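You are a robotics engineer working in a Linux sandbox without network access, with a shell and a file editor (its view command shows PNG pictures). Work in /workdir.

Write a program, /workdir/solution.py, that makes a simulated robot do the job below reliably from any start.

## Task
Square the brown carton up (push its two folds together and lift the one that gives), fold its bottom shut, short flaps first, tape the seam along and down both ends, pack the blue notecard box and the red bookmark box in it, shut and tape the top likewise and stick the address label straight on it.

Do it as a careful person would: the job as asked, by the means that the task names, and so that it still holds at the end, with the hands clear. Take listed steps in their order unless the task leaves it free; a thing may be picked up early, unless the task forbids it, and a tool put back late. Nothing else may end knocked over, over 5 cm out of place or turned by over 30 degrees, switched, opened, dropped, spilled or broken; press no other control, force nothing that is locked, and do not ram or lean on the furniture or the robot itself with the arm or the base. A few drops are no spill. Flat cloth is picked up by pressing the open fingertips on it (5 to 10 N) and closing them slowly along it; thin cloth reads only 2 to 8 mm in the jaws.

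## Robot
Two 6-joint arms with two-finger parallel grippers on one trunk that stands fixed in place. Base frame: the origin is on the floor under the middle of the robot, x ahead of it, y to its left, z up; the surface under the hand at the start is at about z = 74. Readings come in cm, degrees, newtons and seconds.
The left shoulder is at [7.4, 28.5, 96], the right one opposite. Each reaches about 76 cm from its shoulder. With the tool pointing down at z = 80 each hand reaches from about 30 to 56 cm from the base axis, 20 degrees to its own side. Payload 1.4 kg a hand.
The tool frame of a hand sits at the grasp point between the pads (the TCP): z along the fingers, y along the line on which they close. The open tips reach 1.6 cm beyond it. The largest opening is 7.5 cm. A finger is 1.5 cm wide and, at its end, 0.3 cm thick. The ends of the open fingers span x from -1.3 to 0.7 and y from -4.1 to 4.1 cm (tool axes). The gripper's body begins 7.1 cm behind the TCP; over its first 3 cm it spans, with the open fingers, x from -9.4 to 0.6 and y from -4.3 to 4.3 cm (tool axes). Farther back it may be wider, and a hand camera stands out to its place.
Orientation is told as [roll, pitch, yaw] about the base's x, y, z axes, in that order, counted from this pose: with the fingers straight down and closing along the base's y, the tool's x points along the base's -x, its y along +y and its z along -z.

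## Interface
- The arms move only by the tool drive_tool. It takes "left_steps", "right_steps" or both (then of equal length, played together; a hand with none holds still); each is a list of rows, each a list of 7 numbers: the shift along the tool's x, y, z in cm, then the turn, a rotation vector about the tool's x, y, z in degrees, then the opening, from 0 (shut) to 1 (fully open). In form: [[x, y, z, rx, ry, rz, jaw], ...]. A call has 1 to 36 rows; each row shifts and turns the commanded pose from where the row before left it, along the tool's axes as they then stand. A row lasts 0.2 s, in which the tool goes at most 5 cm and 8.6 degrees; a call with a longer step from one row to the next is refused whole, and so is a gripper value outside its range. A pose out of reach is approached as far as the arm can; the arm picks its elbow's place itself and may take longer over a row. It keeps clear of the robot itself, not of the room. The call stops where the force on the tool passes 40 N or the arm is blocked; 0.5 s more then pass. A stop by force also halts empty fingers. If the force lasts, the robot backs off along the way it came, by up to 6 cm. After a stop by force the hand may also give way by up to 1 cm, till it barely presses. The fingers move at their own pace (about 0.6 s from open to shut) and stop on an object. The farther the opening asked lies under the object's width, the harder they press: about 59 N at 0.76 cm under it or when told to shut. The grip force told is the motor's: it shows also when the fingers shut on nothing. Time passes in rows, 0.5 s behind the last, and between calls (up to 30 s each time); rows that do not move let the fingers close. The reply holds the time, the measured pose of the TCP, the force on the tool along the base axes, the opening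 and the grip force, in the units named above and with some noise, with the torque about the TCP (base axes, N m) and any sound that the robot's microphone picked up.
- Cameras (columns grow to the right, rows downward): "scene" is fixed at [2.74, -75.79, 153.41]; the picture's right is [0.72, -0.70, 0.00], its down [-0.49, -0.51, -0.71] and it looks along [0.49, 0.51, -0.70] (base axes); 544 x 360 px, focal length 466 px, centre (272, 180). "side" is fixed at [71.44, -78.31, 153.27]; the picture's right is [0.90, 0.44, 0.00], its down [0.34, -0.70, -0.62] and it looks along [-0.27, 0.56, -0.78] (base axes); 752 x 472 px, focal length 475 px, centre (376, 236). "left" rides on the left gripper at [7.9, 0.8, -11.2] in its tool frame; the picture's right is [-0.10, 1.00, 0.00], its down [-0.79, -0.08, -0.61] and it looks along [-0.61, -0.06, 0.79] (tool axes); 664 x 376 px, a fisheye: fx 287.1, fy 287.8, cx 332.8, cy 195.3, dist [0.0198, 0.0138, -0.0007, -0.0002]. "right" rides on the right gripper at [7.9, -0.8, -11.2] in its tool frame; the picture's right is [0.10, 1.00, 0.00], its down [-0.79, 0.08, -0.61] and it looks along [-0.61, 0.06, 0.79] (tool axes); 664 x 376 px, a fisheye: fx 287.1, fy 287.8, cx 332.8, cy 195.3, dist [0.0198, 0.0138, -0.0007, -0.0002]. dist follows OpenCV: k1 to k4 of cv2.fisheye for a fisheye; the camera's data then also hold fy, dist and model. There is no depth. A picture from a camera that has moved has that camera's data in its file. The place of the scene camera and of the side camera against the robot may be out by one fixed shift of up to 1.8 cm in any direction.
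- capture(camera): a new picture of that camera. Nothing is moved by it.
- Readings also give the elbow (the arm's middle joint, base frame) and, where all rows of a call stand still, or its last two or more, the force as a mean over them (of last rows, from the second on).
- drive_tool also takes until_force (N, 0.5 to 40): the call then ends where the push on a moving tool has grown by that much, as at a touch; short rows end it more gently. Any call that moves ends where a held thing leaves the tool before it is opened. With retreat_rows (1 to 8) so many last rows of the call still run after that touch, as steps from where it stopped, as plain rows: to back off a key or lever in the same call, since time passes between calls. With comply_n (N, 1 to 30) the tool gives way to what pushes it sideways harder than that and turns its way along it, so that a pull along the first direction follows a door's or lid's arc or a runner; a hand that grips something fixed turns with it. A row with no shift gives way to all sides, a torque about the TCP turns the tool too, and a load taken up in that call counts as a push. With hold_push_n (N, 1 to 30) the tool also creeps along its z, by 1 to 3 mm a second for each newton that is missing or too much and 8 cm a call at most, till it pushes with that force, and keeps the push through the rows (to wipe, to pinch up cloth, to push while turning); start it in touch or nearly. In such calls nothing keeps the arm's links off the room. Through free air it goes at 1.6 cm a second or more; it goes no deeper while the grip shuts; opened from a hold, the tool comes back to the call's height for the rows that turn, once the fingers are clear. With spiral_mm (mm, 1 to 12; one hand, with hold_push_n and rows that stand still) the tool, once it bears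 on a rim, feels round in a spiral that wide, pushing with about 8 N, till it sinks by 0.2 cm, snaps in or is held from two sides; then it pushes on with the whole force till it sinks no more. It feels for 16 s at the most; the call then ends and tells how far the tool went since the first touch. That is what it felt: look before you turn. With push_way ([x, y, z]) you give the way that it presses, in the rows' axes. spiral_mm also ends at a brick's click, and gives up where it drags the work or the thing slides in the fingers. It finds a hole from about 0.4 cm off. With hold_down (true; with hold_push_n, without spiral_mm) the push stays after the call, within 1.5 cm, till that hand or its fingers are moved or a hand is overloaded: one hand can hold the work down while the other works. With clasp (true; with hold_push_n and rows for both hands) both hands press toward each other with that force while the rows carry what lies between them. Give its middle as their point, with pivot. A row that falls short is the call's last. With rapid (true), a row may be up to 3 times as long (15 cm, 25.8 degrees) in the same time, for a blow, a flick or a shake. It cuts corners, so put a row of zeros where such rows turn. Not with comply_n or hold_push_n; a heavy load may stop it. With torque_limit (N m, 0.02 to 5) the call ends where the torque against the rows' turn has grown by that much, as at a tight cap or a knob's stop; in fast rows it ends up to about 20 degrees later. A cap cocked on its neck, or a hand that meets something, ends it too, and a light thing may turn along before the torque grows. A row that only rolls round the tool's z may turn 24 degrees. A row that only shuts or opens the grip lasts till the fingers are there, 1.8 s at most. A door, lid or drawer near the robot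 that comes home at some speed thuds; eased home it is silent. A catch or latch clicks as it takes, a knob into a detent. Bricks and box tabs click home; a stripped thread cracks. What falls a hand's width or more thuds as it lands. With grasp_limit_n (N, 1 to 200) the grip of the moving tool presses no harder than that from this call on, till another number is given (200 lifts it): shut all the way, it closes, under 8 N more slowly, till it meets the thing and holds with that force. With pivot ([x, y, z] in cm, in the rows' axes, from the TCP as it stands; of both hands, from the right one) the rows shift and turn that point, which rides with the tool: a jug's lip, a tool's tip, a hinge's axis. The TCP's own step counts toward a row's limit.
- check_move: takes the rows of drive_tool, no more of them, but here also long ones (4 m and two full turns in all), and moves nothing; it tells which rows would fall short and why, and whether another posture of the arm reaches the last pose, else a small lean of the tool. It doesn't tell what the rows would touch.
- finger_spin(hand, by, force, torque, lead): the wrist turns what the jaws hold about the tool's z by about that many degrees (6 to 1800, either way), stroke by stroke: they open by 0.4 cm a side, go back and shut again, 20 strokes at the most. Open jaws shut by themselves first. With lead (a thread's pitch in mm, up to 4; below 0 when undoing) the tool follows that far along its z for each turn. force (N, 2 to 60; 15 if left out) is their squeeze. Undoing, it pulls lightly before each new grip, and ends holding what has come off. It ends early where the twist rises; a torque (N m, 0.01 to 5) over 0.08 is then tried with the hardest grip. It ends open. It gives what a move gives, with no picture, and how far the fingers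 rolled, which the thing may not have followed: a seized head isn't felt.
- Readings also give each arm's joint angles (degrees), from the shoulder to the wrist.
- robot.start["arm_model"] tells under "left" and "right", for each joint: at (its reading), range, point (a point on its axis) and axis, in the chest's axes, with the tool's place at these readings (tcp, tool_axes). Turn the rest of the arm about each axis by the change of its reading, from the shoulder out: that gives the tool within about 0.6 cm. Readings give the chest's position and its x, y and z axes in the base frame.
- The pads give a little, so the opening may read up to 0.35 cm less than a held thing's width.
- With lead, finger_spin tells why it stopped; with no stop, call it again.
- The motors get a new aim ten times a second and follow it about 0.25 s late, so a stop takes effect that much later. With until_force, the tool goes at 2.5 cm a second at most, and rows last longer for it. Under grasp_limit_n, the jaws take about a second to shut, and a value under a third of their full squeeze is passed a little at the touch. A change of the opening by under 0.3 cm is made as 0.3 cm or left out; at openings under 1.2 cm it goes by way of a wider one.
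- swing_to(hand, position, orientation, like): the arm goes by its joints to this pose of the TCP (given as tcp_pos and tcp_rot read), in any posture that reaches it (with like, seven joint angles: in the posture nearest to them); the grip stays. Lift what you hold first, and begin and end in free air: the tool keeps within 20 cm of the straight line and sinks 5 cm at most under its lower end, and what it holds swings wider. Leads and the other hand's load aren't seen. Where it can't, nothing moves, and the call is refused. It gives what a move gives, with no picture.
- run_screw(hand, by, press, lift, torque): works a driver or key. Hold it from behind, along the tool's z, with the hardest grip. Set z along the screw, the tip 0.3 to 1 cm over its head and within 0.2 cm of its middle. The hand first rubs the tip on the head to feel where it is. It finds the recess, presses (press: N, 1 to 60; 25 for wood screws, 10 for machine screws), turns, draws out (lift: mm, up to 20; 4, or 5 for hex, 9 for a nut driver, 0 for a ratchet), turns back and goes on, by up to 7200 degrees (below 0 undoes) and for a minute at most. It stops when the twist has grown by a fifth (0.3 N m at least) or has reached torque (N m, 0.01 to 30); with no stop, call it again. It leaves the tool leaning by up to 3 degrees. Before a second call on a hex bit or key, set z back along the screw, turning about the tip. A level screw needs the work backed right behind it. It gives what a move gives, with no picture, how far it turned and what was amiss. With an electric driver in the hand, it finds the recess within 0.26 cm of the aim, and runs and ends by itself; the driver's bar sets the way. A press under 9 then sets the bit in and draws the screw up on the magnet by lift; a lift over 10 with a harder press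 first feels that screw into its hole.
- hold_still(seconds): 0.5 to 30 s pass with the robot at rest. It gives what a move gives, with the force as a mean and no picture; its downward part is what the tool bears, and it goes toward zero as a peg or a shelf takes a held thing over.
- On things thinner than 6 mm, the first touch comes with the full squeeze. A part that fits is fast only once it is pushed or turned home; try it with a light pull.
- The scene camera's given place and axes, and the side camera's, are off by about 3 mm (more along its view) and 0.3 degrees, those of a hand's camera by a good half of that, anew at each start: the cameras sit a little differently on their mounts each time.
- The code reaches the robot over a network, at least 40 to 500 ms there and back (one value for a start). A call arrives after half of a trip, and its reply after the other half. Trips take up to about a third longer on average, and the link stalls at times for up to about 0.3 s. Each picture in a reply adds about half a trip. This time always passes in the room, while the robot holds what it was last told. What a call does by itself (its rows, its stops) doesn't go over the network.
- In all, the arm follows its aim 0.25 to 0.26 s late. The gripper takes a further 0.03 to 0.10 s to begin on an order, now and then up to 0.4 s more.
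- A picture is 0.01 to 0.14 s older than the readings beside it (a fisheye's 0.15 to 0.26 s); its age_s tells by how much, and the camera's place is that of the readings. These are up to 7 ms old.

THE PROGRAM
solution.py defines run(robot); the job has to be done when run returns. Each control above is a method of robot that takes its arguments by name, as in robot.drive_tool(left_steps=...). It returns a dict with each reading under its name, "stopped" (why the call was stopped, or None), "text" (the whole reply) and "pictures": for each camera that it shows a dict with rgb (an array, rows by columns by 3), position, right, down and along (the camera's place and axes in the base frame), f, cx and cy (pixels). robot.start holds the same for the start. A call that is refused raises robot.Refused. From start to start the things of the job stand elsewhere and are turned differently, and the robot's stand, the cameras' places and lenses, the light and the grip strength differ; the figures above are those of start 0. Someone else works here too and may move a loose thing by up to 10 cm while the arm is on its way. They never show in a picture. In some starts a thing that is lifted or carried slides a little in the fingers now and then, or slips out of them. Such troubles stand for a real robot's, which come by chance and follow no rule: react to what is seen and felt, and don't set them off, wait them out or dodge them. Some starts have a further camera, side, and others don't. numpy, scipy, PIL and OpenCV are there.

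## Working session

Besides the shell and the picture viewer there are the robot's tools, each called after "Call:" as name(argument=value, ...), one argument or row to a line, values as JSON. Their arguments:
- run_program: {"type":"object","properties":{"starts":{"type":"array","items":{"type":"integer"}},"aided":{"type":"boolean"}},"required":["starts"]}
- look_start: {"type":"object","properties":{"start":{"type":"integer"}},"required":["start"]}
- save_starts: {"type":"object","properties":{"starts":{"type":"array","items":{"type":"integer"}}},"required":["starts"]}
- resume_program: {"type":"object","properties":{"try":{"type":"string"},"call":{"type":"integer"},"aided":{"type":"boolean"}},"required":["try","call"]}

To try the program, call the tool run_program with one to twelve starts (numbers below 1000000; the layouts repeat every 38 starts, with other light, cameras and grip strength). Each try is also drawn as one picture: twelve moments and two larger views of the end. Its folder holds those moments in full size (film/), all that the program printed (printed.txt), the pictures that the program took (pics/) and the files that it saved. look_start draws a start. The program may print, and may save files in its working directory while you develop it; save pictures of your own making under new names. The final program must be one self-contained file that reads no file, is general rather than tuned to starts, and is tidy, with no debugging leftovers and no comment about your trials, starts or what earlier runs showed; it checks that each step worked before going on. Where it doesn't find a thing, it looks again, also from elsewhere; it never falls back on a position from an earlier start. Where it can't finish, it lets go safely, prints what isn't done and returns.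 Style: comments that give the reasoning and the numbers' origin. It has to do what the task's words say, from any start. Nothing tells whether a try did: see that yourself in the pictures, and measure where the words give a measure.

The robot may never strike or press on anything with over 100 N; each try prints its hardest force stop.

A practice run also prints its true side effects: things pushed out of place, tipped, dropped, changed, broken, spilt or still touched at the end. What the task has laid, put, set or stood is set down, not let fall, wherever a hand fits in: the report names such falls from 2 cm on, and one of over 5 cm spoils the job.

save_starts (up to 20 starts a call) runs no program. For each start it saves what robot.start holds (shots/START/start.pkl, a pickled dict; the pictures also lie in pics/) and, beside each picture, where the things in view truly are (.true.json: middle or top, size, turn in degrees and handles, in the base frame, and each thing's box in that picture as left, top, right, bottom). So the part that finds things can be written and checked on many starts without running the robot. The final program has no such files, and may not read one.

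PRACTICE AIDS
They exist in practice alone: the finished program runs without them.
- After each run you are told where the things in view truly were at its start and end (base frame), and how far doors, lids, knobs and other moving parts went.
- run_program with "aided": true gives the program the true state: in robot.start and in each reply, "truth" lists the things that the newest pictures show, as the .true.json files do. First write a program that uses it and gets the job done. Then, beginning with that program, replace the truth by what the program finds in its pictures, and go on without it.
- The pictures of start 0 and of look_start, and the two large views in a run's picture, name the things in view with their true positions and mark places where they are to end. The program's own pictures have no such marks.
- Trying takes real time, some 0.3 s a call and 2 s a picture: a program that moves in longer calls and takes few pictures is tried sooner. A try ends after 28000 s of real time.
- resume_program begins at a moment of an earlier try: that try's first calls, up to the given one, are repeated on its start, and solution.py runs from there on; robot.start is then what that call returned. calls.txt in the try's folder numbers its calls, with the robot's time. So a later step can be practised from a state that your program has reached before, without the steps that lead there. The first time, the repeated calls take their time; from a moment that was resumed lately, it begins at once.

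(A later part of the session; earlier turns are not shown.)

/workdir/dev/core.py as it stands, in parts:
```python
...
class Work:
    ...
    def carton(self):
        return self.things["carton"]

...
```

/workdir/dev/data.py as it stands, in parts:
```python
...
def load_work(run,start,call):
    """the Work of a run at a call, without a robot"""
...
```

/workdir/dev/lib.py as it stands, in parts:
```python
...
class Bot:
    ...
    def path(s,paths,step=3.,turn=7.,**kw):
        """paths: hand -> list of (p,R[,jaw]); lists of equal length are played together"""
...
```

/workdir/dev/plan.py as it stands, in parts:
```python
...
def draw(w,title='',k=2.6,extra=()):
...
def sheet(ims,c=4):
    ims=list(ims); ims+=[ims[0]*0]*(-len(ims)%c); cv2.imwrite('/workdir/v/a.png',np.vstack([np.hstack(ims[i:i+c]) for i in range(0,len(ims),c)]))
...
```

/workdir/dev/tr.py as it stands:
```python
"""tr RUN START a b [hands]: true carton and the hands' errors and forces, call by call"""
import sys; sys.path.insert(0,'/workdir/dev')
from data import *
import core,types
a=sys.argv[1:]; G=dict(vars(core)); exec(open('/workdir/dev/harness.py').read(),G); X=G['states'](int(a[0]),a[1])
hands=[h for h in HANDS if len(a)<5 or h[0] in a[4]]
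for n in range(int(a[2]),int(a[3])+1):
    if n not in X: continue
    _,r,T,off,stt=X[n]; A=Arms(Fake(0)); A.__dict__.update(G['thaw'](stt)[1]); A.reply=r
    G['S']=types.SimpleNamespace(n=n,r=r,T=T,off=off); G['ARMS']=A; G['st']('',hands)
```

```bash
cd /workdir && cat src/90_job.py && cat src/40_room.py
```

```text
# ---------------------------------------------------------------- the job

def free_hands(work):
    """After a mishap: put back what a hand still carries, let go of all else, and draw the hands back."""
    arms = work.arms
    for hand in HANDS:
        now, (thing, grip) = arms.measured(hand), work.carried.get(hand, (None, None))
        if thing and grip.holds(arms.width(hand)):
            now.jaw = 0
        else:
            if thing:
                fallen = grip.held(thing, now)
                work.note(laid(thing, *fallen.place[:2], fallen.yaw))
            work.unload(hand)
            now.jaw = min(1, now.jaw + 0.2) if arms.width(hand) > 0.1 else 0
            arms.move(options={"grasp_limit_n": 200}, **{hand: now})
        ways = (now.backed(back).shifted(up * Z) for back, up in ((5, 3), (0, 7), (5, 0), (2, 1), (0, 0)))
        arms.move(step=1.5, **{hand: next((aim for aim in ways if slack(arms.joints(hand, aim)) > 1), now)})
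    for hand in sorted(HANDS, key=work.carried.__contains__):
        if hand in work.carried:
            thing, grip = work.carried[hand]
            work.travel(thing.name, **{hand: grip.aim(thing).shifted(5 * Z)})
            put(work, hand, thing, seated(work, hand, thing, grip))
        work.rest(hand)


def recover(work):
    """Free the hands, and look for what they had carried."""
    carried = [(hand, thing.name) for hand, (thing, _) in work.carried.items()]
    free_hands(work)
    for hand, name in carried:
        # The carton is light and may have been knocked aside.
        work.inspect()
        work.look_for(hand, name)


def persist(work, step, *arguments, tries=7):
    """Each step goes by where things were last seen, so after a mishap it is simply taken again."""
    for done in range(tries):
        try:
            if done:
                recover(work)
            return step(work, *arguments)
        except Failed as failure:
            if done == tries - 1:
                raise
            print(f"Trying again: {failure}")


def attempt(work, action, *arguments):
    """For an action that is followed by a look at the carton, which shows what a mishap has left."""
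    try:
        action(work, *arguments)
    except Failed as failure:
        print(f"Looking again: {failure}")
        free_hands(work)


def square(work):
    for push in (17, 24):
        attempt(work, partial(persist, tries=2), bring_flat)
        attempt(work, square_up, push)
        if work.inspect(corner=12, otherwise=[opened(work.carton, FLAT)]).corner > 65:
            return
    raise Failed("the carton does not stay open")


def closing_spots(work):
    return product(work.edge + np.arange(10, 30, 2), range(-26, -3, 2), (130, 124, 118, 135))


def rooms_to_tape(work, carton, twist=0):
    yield work.ease(replace(carton, upper=SHUT), without=[GUN.name], loads={"right": TAPING.load(GUN)},
                    right=rolling(carton, TAPING, FIRST_HALF + SECOND_HALF))
    yield hold_for(work, carton.slid((0, 0, twist)))[1] - 0.5


def rooms_to_fold_longs(work, carton):
    yield work.ease(replace(carton, upper=SHUT), right=on_both_shorts(carton)) + 1
    yield from (long_style(work, carton, hand)[1] + 0.5 * (hand == "right") for hand in HANDS)


def rooms_to_close(work, carton, on_flaps):
    # On its flaps it slides easily: the folding draws it 2 cm nearer and turns it by 1 to 5 degrees.
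    taping = rooms_to_tape(work, carton.slid((-2.2, 0, -1)), -4) if on_flaps else rooms_to_tape(work, carton)
    yield 2 * work.over_table(carton.box().corners()) + 2
    yield work.gap_round(carton, GUN.name)
    yield next(taping)
    yield from (short_style(work, hand, carton, carton)[1] for hand in HANDS)
    yield from rooms_to_fold_longs(work, carton)
    yield from taping
    if on_flaps:
        yield from (clasp_style(work, hand, [replace(carton, upper=SHUT)])[1] + 1.5 for hand in HANDS)


def closing_place(work, also, on_flaps):
    """A place for the standing carton at which it can be folded and taped."""
    def rate(carton):
        yield from rooms_to_close(work, carton, on_flaps)
        yield from also(carton)

    usual = standing_carton((41 if on_flaps else 44, -17), 130, on_flaps)
    return choose_place("close the carton", usual, closing_spots(work), rate)


def keep_in_reach(work, what, rooms):
    """Slide the carton back if it has been pushed to where there is too little room to go on."""
    if least(rooms(work, work.carton)) < -0.4:
        attempt(work, slide, what, closing_spots(work), partial(rooms, work))
        check(least(rooms(work, work.inspect()), -3) > -3, f"there is no room to {what}")


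def erect(work, place_for):
    lying = work.carton
    attempt(work, stand_up, place_for)
    check(work.inspect(corner=12, otherwise=[lying]).turn[2, 2] > 0.9, "the carton does not stand")


def close_shorts(work, on_flaps):
    found = goal = work.carton
    if found.upper.max() < 20 and least(rooms_to_close(work, replace(found, corner=90), on_flaps)) < 0.3:
        goal = closing_place(work, lambda place: [work.passage(sliding(found, place))], on_flaps)
    attempt(work, fold_shorts, goal)
    # From above, a flap inside the carton shows its angle only to some 20 degrees.
    felt, seen = work.carton.upper, work.inspect(corner=8, flaps=(8, 8, 3, 3)).upper
    upper = np.where(np.abs(seen - felt) < (35, 35, 0, 0), felt, seen)
    check(work.note(replace(work.carton, upper=upper)).upper[:2].min() > 65, "the short flaps have not gone in")


def close_longs(work):
    keep_in_reach(work, "fold the long flaps", rooms_to_fold_longs)
    attempt(work, fold_longs)
    folded = [replace(work.carton, upper=AJAR * (1, 1, *which)) for which in ((1, 1), (1, 0), (0, 1))]
    check(work.inspect(flaps=(2, 2, 6, 6), otherwise=folded).upper[2:].min() > 25, "a long flap has sprung back")


def tape(work):
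    for strips in range(4):
        ready_gun(work)
        if work.carton.upper[NEAR] > 80:
            work.inspect()
            # Glare can hide a quarter of the tape on the seam; a strip that breaks off leaves an end bare too.
            if np.less(gaps_in_tape(work), (0.35, 0.15, 0.15)).all():
                return
            # Without the tape the flaps may have risen again.
            work.note(replace(work.carton, upper=AJAR))
        check(strips < 3, "the tape does not stick")
        keep_in_reach(work, "tape the carton", rooms_to_tape)
        tape_seam(work)


STEPS = (("finding the things", survey),
         ("moving the tape gun aside", clear_gun),
         ("making room", clear_goods),
         ("squaring the carton up", square),
         ("standing it bottom up", erect, partial(closing_place, on_flaps=True)),
         ("folding the bottom's short flaps", close_shorts, True),
         ("folding the bottom's long flaps", close_longs),
         ("taping the bottom", tape),
         ("tipping the carton over", lay_down),
         ("standing it upright", erect, packing_place),
         *((f"packing the {good.name}", pack, good) for good in GOODS),
         ("folding the top's short flaps", close_shorts, False),
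         ("folding the top's long flaps", close_longs),
         ("taping the top", tape),
         ("sticking the label on", stick_label),
         ("pressing the label down", press_label),
         ("putting the tape gun back", return_gun),
         ("checking the label", check_label))


def run(robot):
    work = Work(robot)
    for done, (_, step, *arguments) in enumerate(STEPS):
        try:
            persist(work, step, *arguments)
        except Exception as failure:
            # Whatever it was, the hands still have to let go.
            print(f"Stopped: {failure}. Not done: {', '.join(what for what, *_ in STEPS[done:])}.")
            break
    try:
        free_hands(work)
    except (Failed, robot.Refused) as failure:
        print(f"The hands are not clear: {failure}.")


# ---------------------------------------------------------------- the workplace

def table_top(views):
    """The table as a box: only at its height do all pictures show the same mottling."""
    patterns, bare = vec([mottling(view) for view in views]).swapaxes(0, 1)
    squares = (patterns ** 2).sum(axis=0)
    shared, whole = (cv2.blur(a, (7, 7)) for a in (patterns.sum(axis=0) ** 2 - squares,
                                                   squares * (bare.sum(axis=0) - 1)))
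    alike = shared > 0.6 * whole + 1e-4
    rows, columns = (np.flatnonzero(alike.sum(axis=k) > 12 * PER_CM) for k in (1, 0))
    low, high = PLAN[rows[0], columns[0]] - 10 * Z, PLAN[rows[-1], columns[-1]]
    return Box((low + high) / 2, np.eye(3), (high - low) / 2)


def leaflet_at(foot):
    """The sheet rises 26.5 cm over 19.3 cm; the wedge under it is taken to be full."""
    turn = turned(Z * wrap(foot.yaw, 180)) @ turned(Y * -54)
    sheet = brick("leaflet", None, (33, 43, 12))
    return replace(sheet, place=foot.place + turn @ vec(15.5, 0, -6), turn=turn)


def feeder_under(label):
    """The label sticks out of its feeder towards the robot."""
    yaw = wrap(label.yaw + 90, 180)
    return FEEDER.slid((*(label.place + 3.5 * level(yaw))[:2], yaw))


def alike(first, second, cm, degrees):
    return (np.linalg.norm(first.place - second.place) < cm
            and np.linalg.norm(turn_of(first.turn @ second.turn.T)) < degrees)


def facing_as(thing, other):
    """The thing, turned end for end if it then lies more like the other."""
    return thing.slid((0, 0, 180 * (abs(wrap(thing.yaw - other.yaw)) > 90)))


def laid(thing, x, y, yaw):
    return thing.slid((x - thing.place[0], y - thing.place[1], yaw - thing.yaw))


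# Places and ways are rated by the room that they leave. The balls and boxes that stand for the
# arms and things are a little larger than those, so anything above this will do.
NO_ROOM = -1


def least(rooms, floor=NO_ROOM):
    """A rating gives one room or yields several; those after the first below the floor are spared."""
    room = np.inf
    for one in [rooms] if np.isscalar(rooms) else rooms:
        room = min(room, one)
        if room <= floor:
            break
    return room


def roomiest(candidates, rate, ample=2.0):
    """The first candidate that leaves ample room, or else the one that leaves the most, and that room."""
    best, most = None, -np.inf
    for candidate in candidates:
        room = least(rate(candidate), max(most, NO_ROOM))
        if room > most:
            best, most = candidate, room
        if room >= ample:
            break
    return best, most


def choose(what, candidates, rate, ample=2.0):
    best, room = roomiest(candidates, rate, ample)
    check(room > NO_ROOM, f"there is no room to {what}")
    return best


def best_place(thing, spots, rate, ample=2.0):
    """The thing at the nearest spot (x, y, yaw) with ample room, or else near the roomiest; and that room."""
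    spots = sorted(map(vec, spots), key=lambda s: np.linalg.norm(wrap(s - (*thing.place[:2], thing.yaw)) * (1, 1, 0.25)))
    nudges = np.r_[np.zeros((1, 3)), np.diag((1, 1, 3)), -np.diag((1, 1, 3))]
    for _ in range(5):
        spot, room = roomiest(spots, lambda spot: rate(laid(thing, *spot)), ample)
        spots = spot + nudges
    return laid(thing, *spot), room


def choose_place(what, thing, spots, rate):
    place, room = best_place(thing, spots, rate)
    check(room > NO_ROOM, f"there is no room to {what}")
    return place


def check(condition, complaint):
    if not condition:
        raise Failed(complaint)


def apart(first, second):
    """The gap between two boxes along the axis that parts them best; below 0 they overlap."""
    ways = np.c_[first.axes, second.axes].T
    reach = sum(np.abs(ways @ box.axes) @ box.half for box in (first, second))
    return (np.abs(ways @ (first.centre - second.centre)) - reach).max()


# Out of the other arm's way, with the hand high beside the trunk.
REST = vec(-50, -20, 125, 75, 0, 0)
# In the tool's frame: the middle of the part of the picture that the fingers leave free.
GAZE = unit((-0.25, 0, 0.97))


class Work:
    """The robot with all that it has found out about the table and the things on it."""

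    def __init__(self, robot):
        self.robot = robot
        self.arms = Arms(robot)
        self.eyes = Eyes(robot, self.arms)
        self.table = None
        self.things = {}
        # Each thing's place when first taken; for each laden hand, the thing as it lay and the grip.
        self.homes, self.carried = {}, {}

    @property
    def carton(self):
        return self.things["carton"]

    @property
    def edge(self):
        return self.table.centre[0] - self.table.half[0]

    def note(self, thing):
        self.things[thing.name] = thing
        return thing

    def unload(self, hand):
        self.carried.pop(hand, None)
        self.arms.load[hand] = Load()

    def supposing(self, thing):
        """The same workplace with the thing elsewhere, to plan ahead in."""
        supposed = copy(self)
        supposed.things = {**self.things, thing.name: thing}
        return supposed

    def boxes(self, *without):
        """What the arms keep clear of. A wall may stand behind the table and at its right end."""
        if self.table is None:
            # Until it has been seen: anything up to 9 cm tall on the table, 32 cm out of reach.
            return [on_table((60, 0), 0, (84, 240, 9)), on_table((85, 0), 0, (36, 240, 32))]
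        walls = [Box(self.table.centre + way * (self.table.half + 22), np.eye(3), 200 - 180 * np.abs(way))
                 for way in (X, -Y)]
        things = [thing.box() for name, thing in self.things.items() if name not in without]
        return walls + things + [self.table] * ("table" not in without)

    def ease(self, *touched, loads=None, without=(), **ways):
        """The room that the ways leave; the fingers may meet the table and the things given."""
        boxes = self.boxes("table", *without, *(thing.name for thing in touched))
        return self.arms.ease(boxes, [self.table, *(thing.box() for thing in touched)], loads, **ways)

    def gap_round(self, thing, *without):
        """The gap that the thing would keep from the others."""
        box = thing.box()
        return min(apart(box, other) for other in self.boxes("table", thing.name, *without))

    def passage(self, poses):
        """The room that a thing keeps on its way. A tight place at the start is no reason to stay there."""
        return min(map(self.gap_round, poses[1:])) + 1.5 + max(0, 1 - self.gap_round(poses[0]))

    def over_table(self, points):
        """How far the points lie inside the table's outline."""
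        return (self.table.half - np.abs(vec(points) - self.table.centre))[..., :2].min()

    def travel(self, *without, **aims):
        """Bring the hands to their aims, one after the other, clearing the way where needed."""
        def gap(hand):
            return self.arms.clearance(hand, self.arms.joints(hand, aims[hand]), [], aims[hand].jaw)

        for hand in sorted(aims, key=gap, reverse=True):
            other = other_than(hand)
            arrived = other in aims and np.allclose(self.arms.aim[other].place, aims[other].place, atol=0.1)
            if gap(hand) < 4 and not arrived and not self.arms.aim[other].force.any():
                self.rest(other)
            self.go(hand, aims[hand], *without)

    def go(self, hand, aim, *without):
        boxes, carton = self.boxes(*without), self.things.get("carton")
        if carton and carton.name not in without and carton.upper.max() > 80:
            # A way that starts among half-folded flaps may pass through them, but not through the walls.
            boxes.append(replace(carton, upper=SHUT).box())
        self.arms.travel(hand, aim, boxes)

    def rest(self, *hands):
        for hand in hands:
            posture = Posture(self.arms.mount[hand], REST * MIRROR[hand])
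            self.go(hand, Aim(posture.place, posture.turn))

    def picture(self, *cameras):
        # A hand's picture is up to 0.26 s old, so the arms have to be at rest before it.
        self.arms.reply = self.robot.hold_still(seconds=0.5)
        return [self.eyes.take(camera) for camera in cameras]

    def outlooks(self, hand, point, distance, tilts):
        """Poses from which the hand's camera sees the point, those near the present one first."""
        camera, aims = self.eyes.seat[hand][0], []
        for towards, tilt, roll in product(range(-90, 91, 15), tilts, (0, -50, 50)):
            turn = pointing(towards + (-30 if hand == "left" else 30), tilt, roll) @ axes(GAZE, X).T
            aims.append(Aim(point - turn @ (distance * GAZE + camera), turn))
        now = self.arms.joints(hand)
        return sorted(aims, key=lambda aim: np.linalg.norm(self.arms.joints(hand, aim) - now))

    def look_at(self, hand, point, distance, tilts=(20, 40), facing=Z):
        """Take a picture from where the hand's camera has a free view of a point on a face."""
        other = other_than(hand)
        twin, radii = self.arms.balls(other, self.arms.joints(other))

        def rate(aim):
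            line = np.linspace(aim.place + aim.turn @ self.eyes.seat[hand][0], point, 8)[:6]
            free = (np.linalg.norm(line[:, None] - twin, axis=-1) - radii).min() - 3
            # The robot keeps the camera 7 cm from the middle of its own upper arm.
            arm = Posture(self.arms.mount[hand], self.arms.joints(hand, aim))
            yield min(free, np.linalg.norm(np.linspace(arm.shoulder, arm.elbow, 9) - line[0], axis=1).min() - 7)
            yield self.arms.ease(self.boxes(), **{hand: aim, other: self.arms.aim[other]})

        aims = [aim for aim in self.outlooks(hand, point, distance, tilts) if aim.turn @ GAZE @ facing < -0.4]
        aim, room = roomiest(aims, rate, ample=4)
        if room < 1:
            # The other cameras have to do.
            self.rest(hand)
            return []
        self.travel(**{hand: aim})
        return self.picture(hand)

    def sights(self, thing, views, radius=None):
        """The best few sights of the thing, where it is thought to be."""
        box = thing.box()
        # The label is seen against its feeder or the carton; all else may hide a thing or pass for it.
        behind = (FEEDER.name, "carton") if thing.name == LABEL.name else ()
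        others = [other for name, other in self.things.items() if name not in (thing.name, *behind)]
        sights = [Sight(view, box.centre, radius or np.linalg.norm(box.half) + 3, thing.material, self.table, others)
                  for view in views if (box.centre - view.place) @ view.turn[:, 2] > 0]
        parts = thing.parts()
        return sorted(sights, key=lambda s: -s.weight * np.abs(s.votes * s.cover(parts)).sum())[:5]

    def fit(self, thing, views, shape=None, spread=(1, 1, 5), share=0.15):
        """The thing as the pictures show it, or None if it is not about where it was thought."""
        thing = best_fit(self.sights(thing, views), shape or thing.slid, vec(spread))
        return thing if self.match(thing, views, share) > 0.4 else None

    def match(self, thing, views, share=0.15):
        """How well the pictures agree with the thing, provided that they show that share of it."""
        match, seen = agreement(self.sights(thing, views), thing.parts())
        return match if seen > share else 0

    def spot(self, thing, views):
        """Roughly where on the whole table the thing is."""
        others = [other for name, other in self.things.items() if name not in (thing.name, FEEDER.name)]
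        return search_plan(views, thing, self.table, others)

    def search(self, thing, views):
        return self.fit(self.spot(thing, views), views)

    def fallen_gun(self, views):
        """A gun that has been dropped may lie on either face, stand on its edge or lean on something."""
        flats = [self.spot(replace(GUN, turn=turned(X * over)), views) for over in (0, 180)]
        roll = self.spot(ANY_ROLL, views).place
        sights = [sight for place in (roll, flats[1].place) for sight in self.sights(replace(GUN, place=place), views, 24)]
        guns = (replace(GUN, place=roll - turn @ ROLL, turn=turn) for turn in Rotation.random(1500, 0).as_matrix())
        guns = sorted((gun for gun in guns if gun.parts()[1][:, 2].min() > TABLE - 2), key=partial(score, sights))[-4:]
        # Lying on a face is by far the likeliest, so it wins unless another posture is clearly better.
        fits = [(best_fit(sights, gun.slid, vec(1.5, 1.5, 6)), 1.08) for gun in flats]
        fits += [(best_fit(sights, gun.tumbled, vec(1.5, 1.5, 1.5, 12, 12, 12)), 1) for gun in guns]
        gun = max(fits, key=lambda fit: score(sights, fit[0]) * fit[1])[0]
        return gun if self.match(gun, views) > 0.5 else None

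    def sweep(self, postures=SURVEY):
        """Pictures of the whole table from both hands and the fixed cameras."""
        views = []
        for hand in HANDS:
            self.rest(other_than(hand))
            for q in postures * MIRROR[hand]:
                if self.table is None or self.arms.clearance(hand, q, self.boxes()) > 3:
                    posture = Posture(self.arms.mount[hand], q)
                    self.go(hand, Aim(posture.place, posture.turn, 0))
                    views += self.picture(hand)
        self.rest(hand)
        return views + self.picture(*self.eyes.fixed)

    def inspect(self, corner=2, flaps=(), otherwise=()):
        """Look at the carton and fit its place and turn, and within those spreads its corner and upper flaps.

        If it is not about where it was thought, it is looked for all over, also in the other postures.
        """
        views = [view for hand in HANDS for view in self.look_at(hand, self.carton.box().centre, 38)]
        views += self.picture(*self.eyes.fixed)

        def fitted(carton, spread):
            return best_fit(self.sights(carton, views), carton.bent, vec(spread, spread, 4, corner, *flaps))

        def likeliest(cartons):
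            # Scores can be compared only within the same sights.
            return max(cartons, key=partial(score, [sight for one in cartons for sight in self.sights(one, views, 26)]))

        postures = (self.carton, *otherwise)
        best = likeliest([fitted(posture, 1.5) for posture in postures])
        if self.match(best, views) < 0.9:
            # Its two ends look alike, so it is taken to have turned by the smaller angle.
            spotted = (facing_as(self.spot(posture, views), posture) for posture in postures)
            best = likeliest([best, *(fitted(rough, 2.5) for rough in spotted)])
        check(self.match(best, views) > 0.7, "the carton is not as it should be")
        return self.note(best)

    def find(self, thing, views):
        """The thing where it now is: near its known place, else anywhere in these or new pictures."""
        found = self.fit(thing, views)
        if not found or self.match(found, views) < 0.75:
            if thing.name == GUN.name:
                return self.find_gun(views)
            found = max(filter(None, (found, self.search(thing, views))), default=None,
                        key=lambda one: self.match(one, views))
        found = found or self.search(thing, self.sweep())
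        check(found, f"the {thing.name} is not to be seen")
        # End for end a plain box is the same.
        return self.note(facing_as(found, thing))

    def find_gun(self, views):
        """A few pictures do for a gun that is as expected or plainly lies flat; else it takes a look from all round."""
        gun, known = self.fallen_gun(views), self.things[GUN.name]
        if not (gun and (alike(gun, known, 1.5, 8) or gun.turn[2, 2] > 0.999 and self.match(gun, views) > 0.75)):
            self.note(gun or known)
            gun = self.fallen_gun(views + self.sweep())
        check(gun, "the tape gun is not to be seen")
        return self.note(gun)

    def look_for(self, hand, name):
        """Find a thing that has been dropped."""
        self.rest(hand)
        views = self.picture(*self.eyes.fixed) + self.look_at(hand, self.things[name].place, 45)
        return self.find_gun(views) if name == GUN.name else self.find(self.things[name], views)


def survey(work):
    """Calibrate the arms and cameras, and find the table and all things on it."""
    views = work.sweep()
    matches, error = calibrate(work.eyes, views)
    # A good fit has over a thousand matches that agree to about 0.03 of a pixel's angle times 100.
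    check(matches > 300 and error < 0.1, "the arms could not be calibrated on the table's pattern")
    for hand in HANDS:
        work.arms.aim[hand] = work.arms.measured(hand)
    work.table = table_top(views)
    work.things = {}
    foot = work.search(LEAFLET_FOOT, views)
    if foot:
        work.note(leaflet_at(foot))
    for thing in (GUN, *GOODS, LABEL, lying_carton((0, 0), 0, FLAT)):
        found = work.search(thing, views) or work.search(thing, work.sweep())
        check(found, f"the {thing.name} is not to be seen")
        work.note(found)
    work.note(feeder_under(work.things[LABEL.name]))
    # End for end the flat carton has the same outline but for the slits between its flaps.
    sights = work.sights(work.carton, views)
    work.note(max((best_fit(sights, work.carton.slid((0, 0, turn)).slid, vec(0.5, 0.5, 2)) for turn in (0, 180)),
                  key=partial(score, sights)))
```

```bash
cd /workdir && ./lg 112:184 | head -60; python3 dev/tr.py 112 184 150 166
```

```text
--- 112_start184
offset [-0.2 0.2 0]
 =0@56 =1@74 =2@92
 #161 STOP stopped in row 13 (left hand): the arm was blocked (hand on something outside); the commanded pose is now the measured one
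 #163 STOP stopped in row 2 (left hand): the arm was blocked (hand on something outside); the commanded pose is now the measured one
 #165 HEARD thud, thud
Trying again: the carton is not as it should be
Trying again: the carton is not to be seen
Looking again: the carton is not to be seen
 #318 STOP stopped in row 4 (left hand): the arm was blocked (hand on something outside); the commanded pose is now the measured one
 #319 STOP stopped in row 11 (left hand): the arm was blocked (hand on something outside); the commanded pose is now the measured one
 #320 STOP stopped in row 5 (left hand): the arm was blocked (hand on something outside); the commanded pose is now the measured one
 #321 STOP stopped in row 7 (left hand): the arm was blocked (hand on something outside); the commanded pose is now the measured one
Looking again: the folds do not give
Trying again: the carton is not as it should be
Trying again: the carton is not to be seen
Looking again: the carton is not to be seen
 #478 STOP stopped in row 4 (left hand): the arm was blocked (hand on something outside); the commanded pose is now the measured one
 #479 STOP stopped in row 4 (left hand): the arm was blocked (hand on something outside); the commanded pose is now the measured one
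 #480 STOP stopped in row 5 (left hand): the arm was blocked (hand on something outside); the commanded pose is now the measured one
 #481 STOP stopped in row 6 (left hand): the arm was blocked (hand on something outside); the commanded pose is now the measured one
Trying again: the carton is not as it should be
Trying again: the carton is not to be seen
Looking again: the carton is not to be seen
 #636 STOP stopped in row 4 (left hand): the arm was blocked (hand on something outside); the commanded pose is now the measured one
 #637 STOP stopped in row 11 (left hand): the arm was blocked (hand on something outside); the commanded pose is now the measured one
 #638 STOP stopped in row 5 (left hand): the arm was blocked (hand on something outside); the commanded pose is now the measured one
 #639 STOP stopped in row 7 (left hand): the arm was blocked (hand on something outside); the commanded pose is now the measured one
Trying again: the carton is not as it should be
Trying again: the carton is not to be seen
Looking again: the carton is not to be seen
 #794 STOP stopped in row 4 (left hand): the arm was blocked (hand on something outside); the commanded pose is now the measured one
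 #795 STOP stopped in row 11 (left hand): the arm was blocked (hand on something outside); the commanded pose is now the measured one
 #796 STOP stopped in row 5 (left hand): the arm was blocked (hand on something outside); the commanded pose is now the measured one
 #797 STOP stopped in row 7 (left hand): the arm was blocked (hand on something outside); the commanded pose is now the measured one
Looking again: the folds do not give
Trying again: the carton is not as it should be
Trying again: the carton is not to be seen
Looking again: the carton is not to be seen
 #954 STOP stopped in row 4 (left hand): the arm was blocked (hand on something outside); the commanded pose is now the measured one
 #955 STOP stopped in row 4 (left hand): the arm was blocked (hand on something outside); the commanded pose is now the measured one
 #956 STOP stopped in row 5 (left hand): the arm was blocked (hand on something outside); the commanded pose is now the measured one
 #957 STOP stopped in row 6 (left hand): the arm was blocked (hand on something outside); the commanded pose is now the measured one
Trying again: the carton is not as it should be
Trying again: the carton is not to be seen
Looking again: the carton is not to be seen
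 #1112 STOP stopped in row 4 (left hand): the arm was blocked (hand on something outside); the commanded pose is now the measured one
 #1113 STOP stopped in row 11 (left hand): the arm was blocked (hand on something outside); the commanded pose is now the measured one
 #1114 STOP stopped in row 5 (left hand): the arm was blocked (hand on something outside); the commanded pose is now the measured one
 #1115 STOP stopped in row 7 (left hand): the arm was blocked (hand on something outside); the commanded pose is now the measured one
Looking again: the folds do not give
Not done 3 squaring the carton up: the carton is not as it should be #1132
> label [24.1 -4.9 5.9] turn-64.4 tilt0 z[81.4, 81.6]
#150  c[39.2 -23.1 74.8] hd85 dz0.05 th0 sh2 B:0,0,0,0 T:0,0,0,0 L e[0.2 -0.0 -0.8] F[-2.6 3.3 -2.5] w0.0 R e[-2.7 -2.6 -0.0] F[5.5 7.1 -12.1] w0.0
#151  c[39.3 -23.4 74.6] hd85 dz0.02 th0 sh2 B:0,0,0,0 T:0,0,0,0 L e[0.4 -0.1 -0.4] F[-0.7 0.4 1.8] w0.0 R e[-0.2 0.2 -0.1] F[0.0 -0.4 0.5] w0.0
#152  c[39.3 -23.4 74.6] hd85 dz0.02 th0 sh2 B:0,0,0,0 T:0,0,0,0 L e[0.4 -0.1 -0.4] F[-0.7 0.4 1.7] w0.0 R e[0.0 0.2 0.2] F[0.4 -0.2 -1.2] w0.0
#153  c[39.3 -23.4 74.6] hd85 dz0.02 th0 sh2 B:0,0,0,0 T:0,0,0,0 L e[0.4 -0.1 -0.4] F[-0.7 0.4 1.7] w0.0 R e[0.0 0.2 0.2] F[0.4 -0.2 -1.2] w0.0
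#154  c[39.3 -23.4 74.6] hd85 dz0.02 th0 sh2 B:0,0,0,0 T:0,0,0,0 L e[0.4 -0.1 -0.4] F[-0.7 0.4 1.7] w0.0 R e[0.0 0.2 0.2] F[0.4 -0.2 -1.2] w0.0
#155  c[39.3 -23.4 74.6] hd85 dz0.02 th0 sh2 B:0,0,0,0 T:0,0,0,0 L e[0.4 -0.1 -0.4] F[-0.7 0.4 1.7] w0.0 R e[0.0 0.2 0.2] F[0.4 -0.2 -1.1] w0.0
#156  c[39.3 -23.4 74.6] hd85 dz0.02 th0 sh2 B:0,0,0,0 T:0,0,0,0 L e[0.4 -0.1 -0.4] F[-0.7 0.4 1.7] w0.0 R e[0.0 0.2 0.2] F[0.4 -0.2 -1.1] w0.0
#157  c[39.3 -23.4 74.6] hd85 dz0.02 th0 sh2 B:0,0,0,0 T:0,0,0,0 L e[0.4 -0.1 -0.4] F[-0.7 0.4 1.7] w0.0 R e[0.0 0.2 0.2] F[0.4 -0.2 -1.1] w0.0
#158  c[39.3 -23.4 74.6] hd85 dz0.02 th0 sh2 B:0,0,0,0 T:0,0,0,0 L e[0.2 -0.3 -0.2] F[-0.6 1.6 1.9] w0.0 R e[0.0 0.2 0.2] F[0.4 -0.2 -1.1] w0.0
#159  c[39.3 -23.4 74.6] hd85 dz0.02 th0 sh2 B:0,0,0,0 T:0,0,0,0 L e[0.2 -0.3 -0.3] F[-0.6 1.6 1.9] w0.0 R e[-0.2 0.3 0.2] F[-0.0 -0.3 -0.1] w1.0
#160  c[39.3 -23.4 74.6] hd85 dz0.02 th0 sh2 B:0,0,0,0 T:0,0,0,0 L e[0.1 -0.2 1.5] F[1.8 -4.4 -8.3] w0.0 R e[-0.0 0.1 0.3] F[-0.1 0.2 -2.7] w1.0
#161  c[39.1 -22.8 74.6] hd83 dz0.02 th0 sh2 B:0,0,0,0 T:0,0,-0,0 L e[0.8 1.4 1.8] F[1.4 -21.9 -13.9] w0.0 R e[-0.5 -0.7 0.2] F[2.1 13.7 -3.6] w1.0
#162  c[38.7 -20.4 75.7] hd63 dz0.02 th3 sh6 B:-4,0,-0,0 T:-0,0,1,0 L e[0.9 0.6 1.7] F[1.6 -9.2 -10.8] w0.0 R e[-0.3 -0.5 -1.7] F[0.7 0.2 -0.4] w1.0
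#163  c[38.8 -20.2 75.6] hd64 dz0.02 th3 sh6 B:-4,0,-0,0 T:-0,0,1,0 L e[1.0 1.0 1.8] F[1.8 -13.6 -12.3] w0.0 R e[0.1 0.3 -1.1] F[-0.3 0.2 -1.1] w1.0
#164  c[37.0 -19.3 75.6] hd60 dz0.02 th3 sh5 B:-4,0,-0,0 T:-0,0,1,0 L e[0.1 -0.4 -0.2] F[-0.6 2.0 1.9] w0.0 R e[-0.0 -0.8 -2.2] F[-0.0 -0.4 0.3] w1.0
#165  c[37.0 -19.3 75.6] hd60 dz0.02 th3 sh5 B:-4,0,-0,0 T:-0,0,1,0 L e[0.8 0.2 -1.1] F[-1.1 0.7 11.1] w0.0 R e[-0.0 -0.8 -2.2] F[-0.0 -0.4 0.4] w1.0
#166  c[37.0 -19.3 75.6] hd60 dz0.02 th3 sh5 B:-4,0,-0,0 T:-0,0,1,0 L e[0.1 -0.1 -0.1] F[-0.2 0.3 1.3] w0.0 R e[-0.0 -0.8 -2.2] F[-0.0 -0.4 0.4] w1.0
```

```bash
cd /workdir && ls; ls tries 2>/dev/null | tail -5; ls -d */112_start184* 2>/dev/null; cat dev/tr.py | head -40; cat dev/plan.py | head -60
```

```text
dev
lg
lq
pics
pv
runs
shots
solution.py
src
start0
v
vw
x
runs/112_start184
"""tr RUN START a b [hands]: true carton and the hands' errors and forces, call by call"""
import sys; sys.path.insert(0,'/workdir/dev')
from data import *
import core,types
a=sys.argv[1:]; G=dict(vars(core)); exec(open('/workdir/dev/harness.py').read(),G); X=G['states'](int(a[0]),a[1])
hands=[h for h in HANDS if len(a)<5 or h[0] in a[4]]
for n in range(int(a[2]),int(a[3])+1):
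    if n not in X: continue
    _,r,T,off,stt=X[n]; A=Arms(Fake(0)); A.__dict__.update(G['thaw'](stt)[1]); A.reply=r
    G['S']=types.SimpleNamespace(n=n,r=r,T=T,off=off); G['ARMS']=A; G['st']('',hands)
"""top views of layouts / Work states"""
import sys; sys.path.insert(0,'/workdir/dev')
from data import *
def layout(n):
    L=pickle.load(open('/workdir/dev/layouts.pkl','rb'))[n]; w=Work.__new__(Work); w.arms=Arms(Fake(n)); w.things={}; w.homes={}; w.carried={}
    lo,hi=np.array((L['edge'],-78,64.)),np.array((95.7,max(L['gun'][1]+94,L['blue'][1]+8,L['red'][1]+8),74)); w.table=Box((lo+hi)/2,np.eye(3),(hi-lo)/2)
    w.note(leaflet_at(laid(LEAFLET_FOOT,*L['leaf'])))
    for t,k in((GUN,'gun'),(GOODS[0],'blue'),(GOODS[1],'red'),(LABEL,'label')): w.note(laid(t,*L[k]))
    w.note(feeder_under(w.things['label'])); w.note(lying_carton(L['carton'][:2],L['carton'][2],FLAT)); return w
H=dict(vars(__import__('core'))); exec(open('/workdir/dev/harness.py').read(),H); why=H['why']
def last(n):
    w=Work.__new__(Work); w.arms=Arms(Fake(0)); w.eyes=Eyes.__new__(Eyes)
    for o,d in zip((w,w.arms,w.eyes),H['thaw'](pickle.load(open(f'/tmp/mock/last{n}.pkl','rb')))): o.__dict__.update(d)
    return w
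def draw(w,title='',k=2.6,extra=()):
    im=np.full((int(85*k),int(125*k),3),255,'u1'); px=lambda p:np.int32(np.c_[(45-p[:,1])*k,(95-p[:,0])*k])
    cv2.fillConvexPoly(im,cv2.convexHull(px(w.table.corners())),(215,215,215))
    for y in range(-70,50,10): cv2.line(im,*map(tuple,px(vec([(0,y),(99,y)])).tolist()),(190,190,190) if y else (120,120,120))
    for x in range(20,90,10): cv2.line(im,*map(tuple,px(vec([(x,-99),(x,99)])).tolist()),(190,190,190) if x!=50 else (120,120,120))
    C={'carton':(60,130,190),'tape gun':(0,0,150),'blue notecard box':(255,0,0),'red bookmark box':(0,0,255),'label':(255,255,255)}
    for n,t in sorted(w.things.items(),key=lambda a:a[0]=='label'):
        for p in t.parts(): cv2.fillConvexPoly(im,cv2.convexHull(px(p)),C.get(n,(90,90,90)))
    for t in extra: cv2.polylines(im,[cv2.convexHull(px(t.box().corners()))],1,(0,160,0))
    cv2.putText(im,str(title),(3,16),0,.55,(0,0,0),2); return im
def sheet(ims,c=4):
    ims=list(ims); ims+=[ims[0]*0]*(-len(ims)%c); cv2.imwrite('/workdir/v/a.png',np.vstack([np.hstack(ims[i:i+c]) for i in range(0,len(ims),c)]))
if __name__=='__main__': sheet(draw(layout(int(n)),n) for n in sys.argv[1:])
```

```bash
cd /workdir && ls runs/112_start184 runs/112_start184/film | head -50; python3 dev/plan.py 32 12 21 24 25 31 0 7; sed -n 130,170p runs/112_start184/calls.txt | cut -c1-160
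```

```text
runs/112_start184:
calls.txt
film
film.png
log.txt
pics
printed.txt
solution.py
states.pkl
views

runs/112_start184/film:
00_0s.png
01_116s.png
02_288s.png
03_522s.png
04_766s.png
05_1000s.png
06_1318s.png
07_1522s.png
08_1723s.png
09_1879s.png
10_2081s.png
11_2265s.png
130 249.9 s capture
131 251.1 s hold_still
132 251.2 s capture
133 251.4 s capture
134 254.7 s drive_tool
135 257.1 s drive_tool
136 260.7 s drive_tool
137 264.2 s drive_tool
138 265.6 s drive_tool
139 267.8 s drive_tool
140 270.5 s drive_tool
141 271.6 s hold_still
142 271.8 s capture
143 273.0 s hold_still
144 273.1 s capture
145 273.2 s capture
146 277.8 s drive_tool
147 280.0 s drive_tool
148 283.6 s drive_tool
149 287.0 s drive_tool
150 288.5 s drive_tool
151 290.7 s drive_tool
152 293.2 s drive_tool
153 294.4 s hold_still
154 294.5 s capture
155 295.7 s hold_still
156 295.8 s capture
157 296.0 s capture
158 302.0 s drive_tool
159 306.0 s drive_tool
160 307.7 s drive_tool
161 311.4 s drive_tool
162 318.8 s drive_tool
163 320.3 s drive_tool
164 321.2 s drive_tool
165 326.7 s drive_tool
166 327.5 s swing_to
167 334.2 s drive_tool
168 335.4 s drive_tool
169 340.7 s drive_tool
170 341.8 s hold_still
```

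View /workdir/v/a.png

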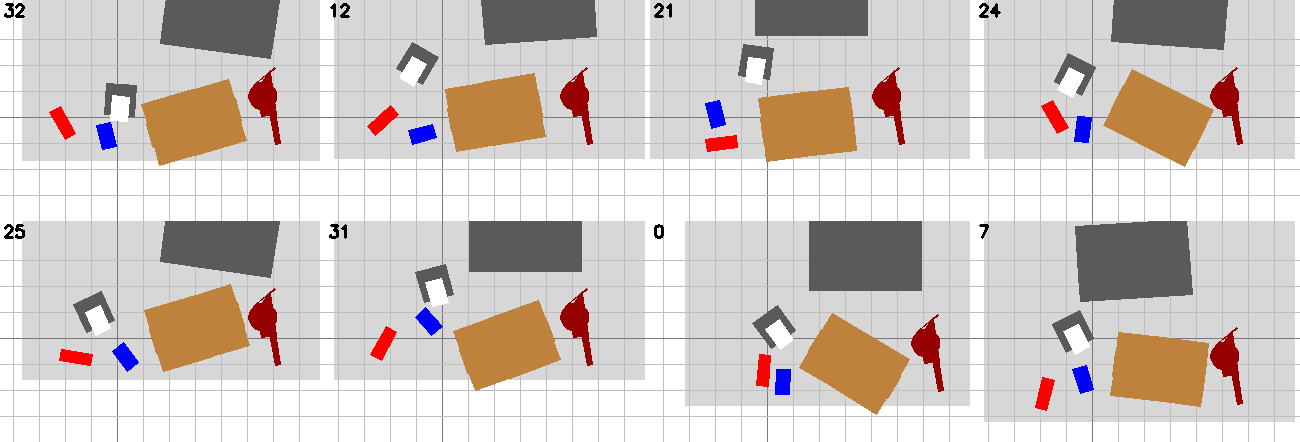

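```bash
cd /workdir && cat > /tmp/a.py <<'E'
import sys; sys.path.insert(0,'/workdir/dev')
from plan import *
ims=[]
for st,calls in (('184',(92,110,121,133,145,157)),('146',(92,121,133,145,157,245))):
    for c in calls:
        try:
            w=load_work(112,st,c); ims.append(draw(w,f'{st}:{c} {np.round(w.carton.place[:2],1)} {w.carton.yaw:.0f}'))
        except Exception as e: print(st,c,e)
sheet(ims)
E
python3 /tmp/a.py; grep -n "def load_work" -A14 dev/data.py; ./lg 112:146 | head -40
```

```text
36:def load_work(run,start,call):
37-    """the Work of a run at a call, without a robot"""
38-    import core
39-    G=dict(vars(core)); exec(open('/workdir/dev/harness.py').read(),G)
40-    n,r,T,off,stt=G['states'](run,start)[call]; w=Work.__new__(Work); w.arms=Arms(Fake(0)); w.eyes=Eyes.__new__(Eyes)
41-    for o,d in zip((w,w.arms,w.eyes),G['thaw'](stt)): o.__dict__.update(d)
42-    w.arms.reply=r; w.T=T; w.off=off
43-    return w
--- 112_start146
offset [-0.4 0.1 0]
 =0@56 =1@74 =2@92
 #161 STOP stopped in row 13 (left hand): the arm was blocked (hand on something outside); the commanded pose is now the measured one
 #162 STOP stopped in row 35 (left hand): the arm was blocked (hand on something outside); the commanded pose is now the measured one
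 #163 STOP stopped in row 25 (left hand): the arm was blocked (hand on something outside); the commanded pose is now the measured one
 #164 STOP stopped in row 26 (left hand): the arm was blocked (hand on something outside); the commanded pose is now the measured one
 #179 seen [42.1 -23.2 74.7] hd82 c4 [0 0 0 0] m0.97 | [42.1 -23.3 74.6] hd82 sh2 T:-1,0,0,0
 #249 STOP stopped in row 13 (left hand): the arm was blocked (hand on something outside); the commanded pose is now the measured one
 #250 STOP stopped in row 12 (left hand): the force on the tool passed its limit at 40 N (the readings are from after the stop); the commanded pose is now the measured one
 #267 seen [39.5 -13.6 74.6] hd69 c3 [0 0 0 0] m0.97 | [39.6 -13.7 74.6] hd68 sh2 B:0,-0,0,1
Trying again: the carton does not stay open
 #309 seen [38.3 -11.6 81.2] hd104 c79 [0 0 0 0] m0.96 | [38.2 -11.6 81.5] hd101 sh78 B:0,-0,0,1
 =3@309
 #326 seen [45.7 -16.3 86.2] hd132 c107 [0 0 0 0] m0.94 | [45.6 -16.6 86.1] hd132 sh70 B:-0,-0,-0,-8 T:0,0,1,0
 =4@326
 #371 seen [45.1 -16.6 86.2] hd132 c91 [89 89 -1 -7] m0.93 | [45.0 -16.6 86.1] hd133 sh88 B:79,79,-1,-6 T:0,0,-0,1
 =5@371
 #401 seen [43.6 -16.0 86.2] hd129 c89 [87 86 43 42] m0.90 | [43.6 -16.1 86.1] hd129 sh89 B:88,88,47,46 T:0,0,1,1
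 =6@401
Trying again: the roller has not got onto the top
 #461 seen [37.2 -8.2 86.2] hd119 c92 [90 90 90 90] m0.89 | [37.2 -8.3 86.1] hd120 sh87 B:89,89,53,53 T:0,0,1,1
 #477 seen [37.3 -8.2 86.2] hd119 c91 [90 90 90 90] m0.92 | [37.2 -8.3 86.1] hd120 sh87 B:89,89,53,53 T:0,0,1,1
 #501 seen [44.7 -15.5 86.2] hd136 c91 [86 86 45 45] m0.87 | [44.7 -15.5 86.1] hd137 sh90 B:87,87,50,51 T:0,0,0,1
 #510 seen [44.7 -15.5 86.2] hd136 c91 [86 86 45 45] m0.88 | [44.7 -15.5 86.1] hd137 sh90 B:87,87,50,51 T:0,0,0,1
Trying again: there is no room to tape the carton
 #530 seen [39.5 -0.4 86.2] hd48 c95 [86 86 45 45] m0.93 | [39.2 -1.0 86.1] hd47 sh89 B:88,87,53,51 T:0,0,1,-0
 #539 seen [39.0 -0.9 86.2] hd47 c91 [86 86 45 45] m0.89 | [39.2 -1.0 86.1] hd47 sh89 B:88,87,53,51 T:0,0,1,-0
Trying again: there is no room to tape the carton
Looking again: there is no room to tape the carton
 #560 seen [39.0 -0.9 86.2] hd47 c91 [86 86 45 45] m0.89 | [39.2 -1.0 86.1] hd47 sh89 B:88,87,53,51 T:0,0,1,-0
Trying again: there is no room to tape the carton
Looking again: there is no room to tape the carton
 #581 seen [39.0 -0.9 86.2] hd47 c90 [86 86 45 45] m0.90 | [39.2 -1.0 86.1] hd47 sh89 B:88,87,53,51 T:0,0,1,-0
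Trying again: there is no room to tape the carton
Looking again: there is no room to tape the carton
 #602 seen [39.1 -0.9 86.2] hd47 c91 [86 86 45 45] m0.90 | [39.2 -1.0 86.1] hd47 sh89 B:88,87,53,51 T:0,0,1,-0
Trying again: there is no room to tape the carton
Looking again: there is no room to tape the carton
 #623 seen [39.0 -0.9 86.2] hd47 c91 [86 86 45 45] m0.89 | [39.2 -1.0 86.1] hd47 sh89 B:88,87,53,51 T:0,0,1,-0
```

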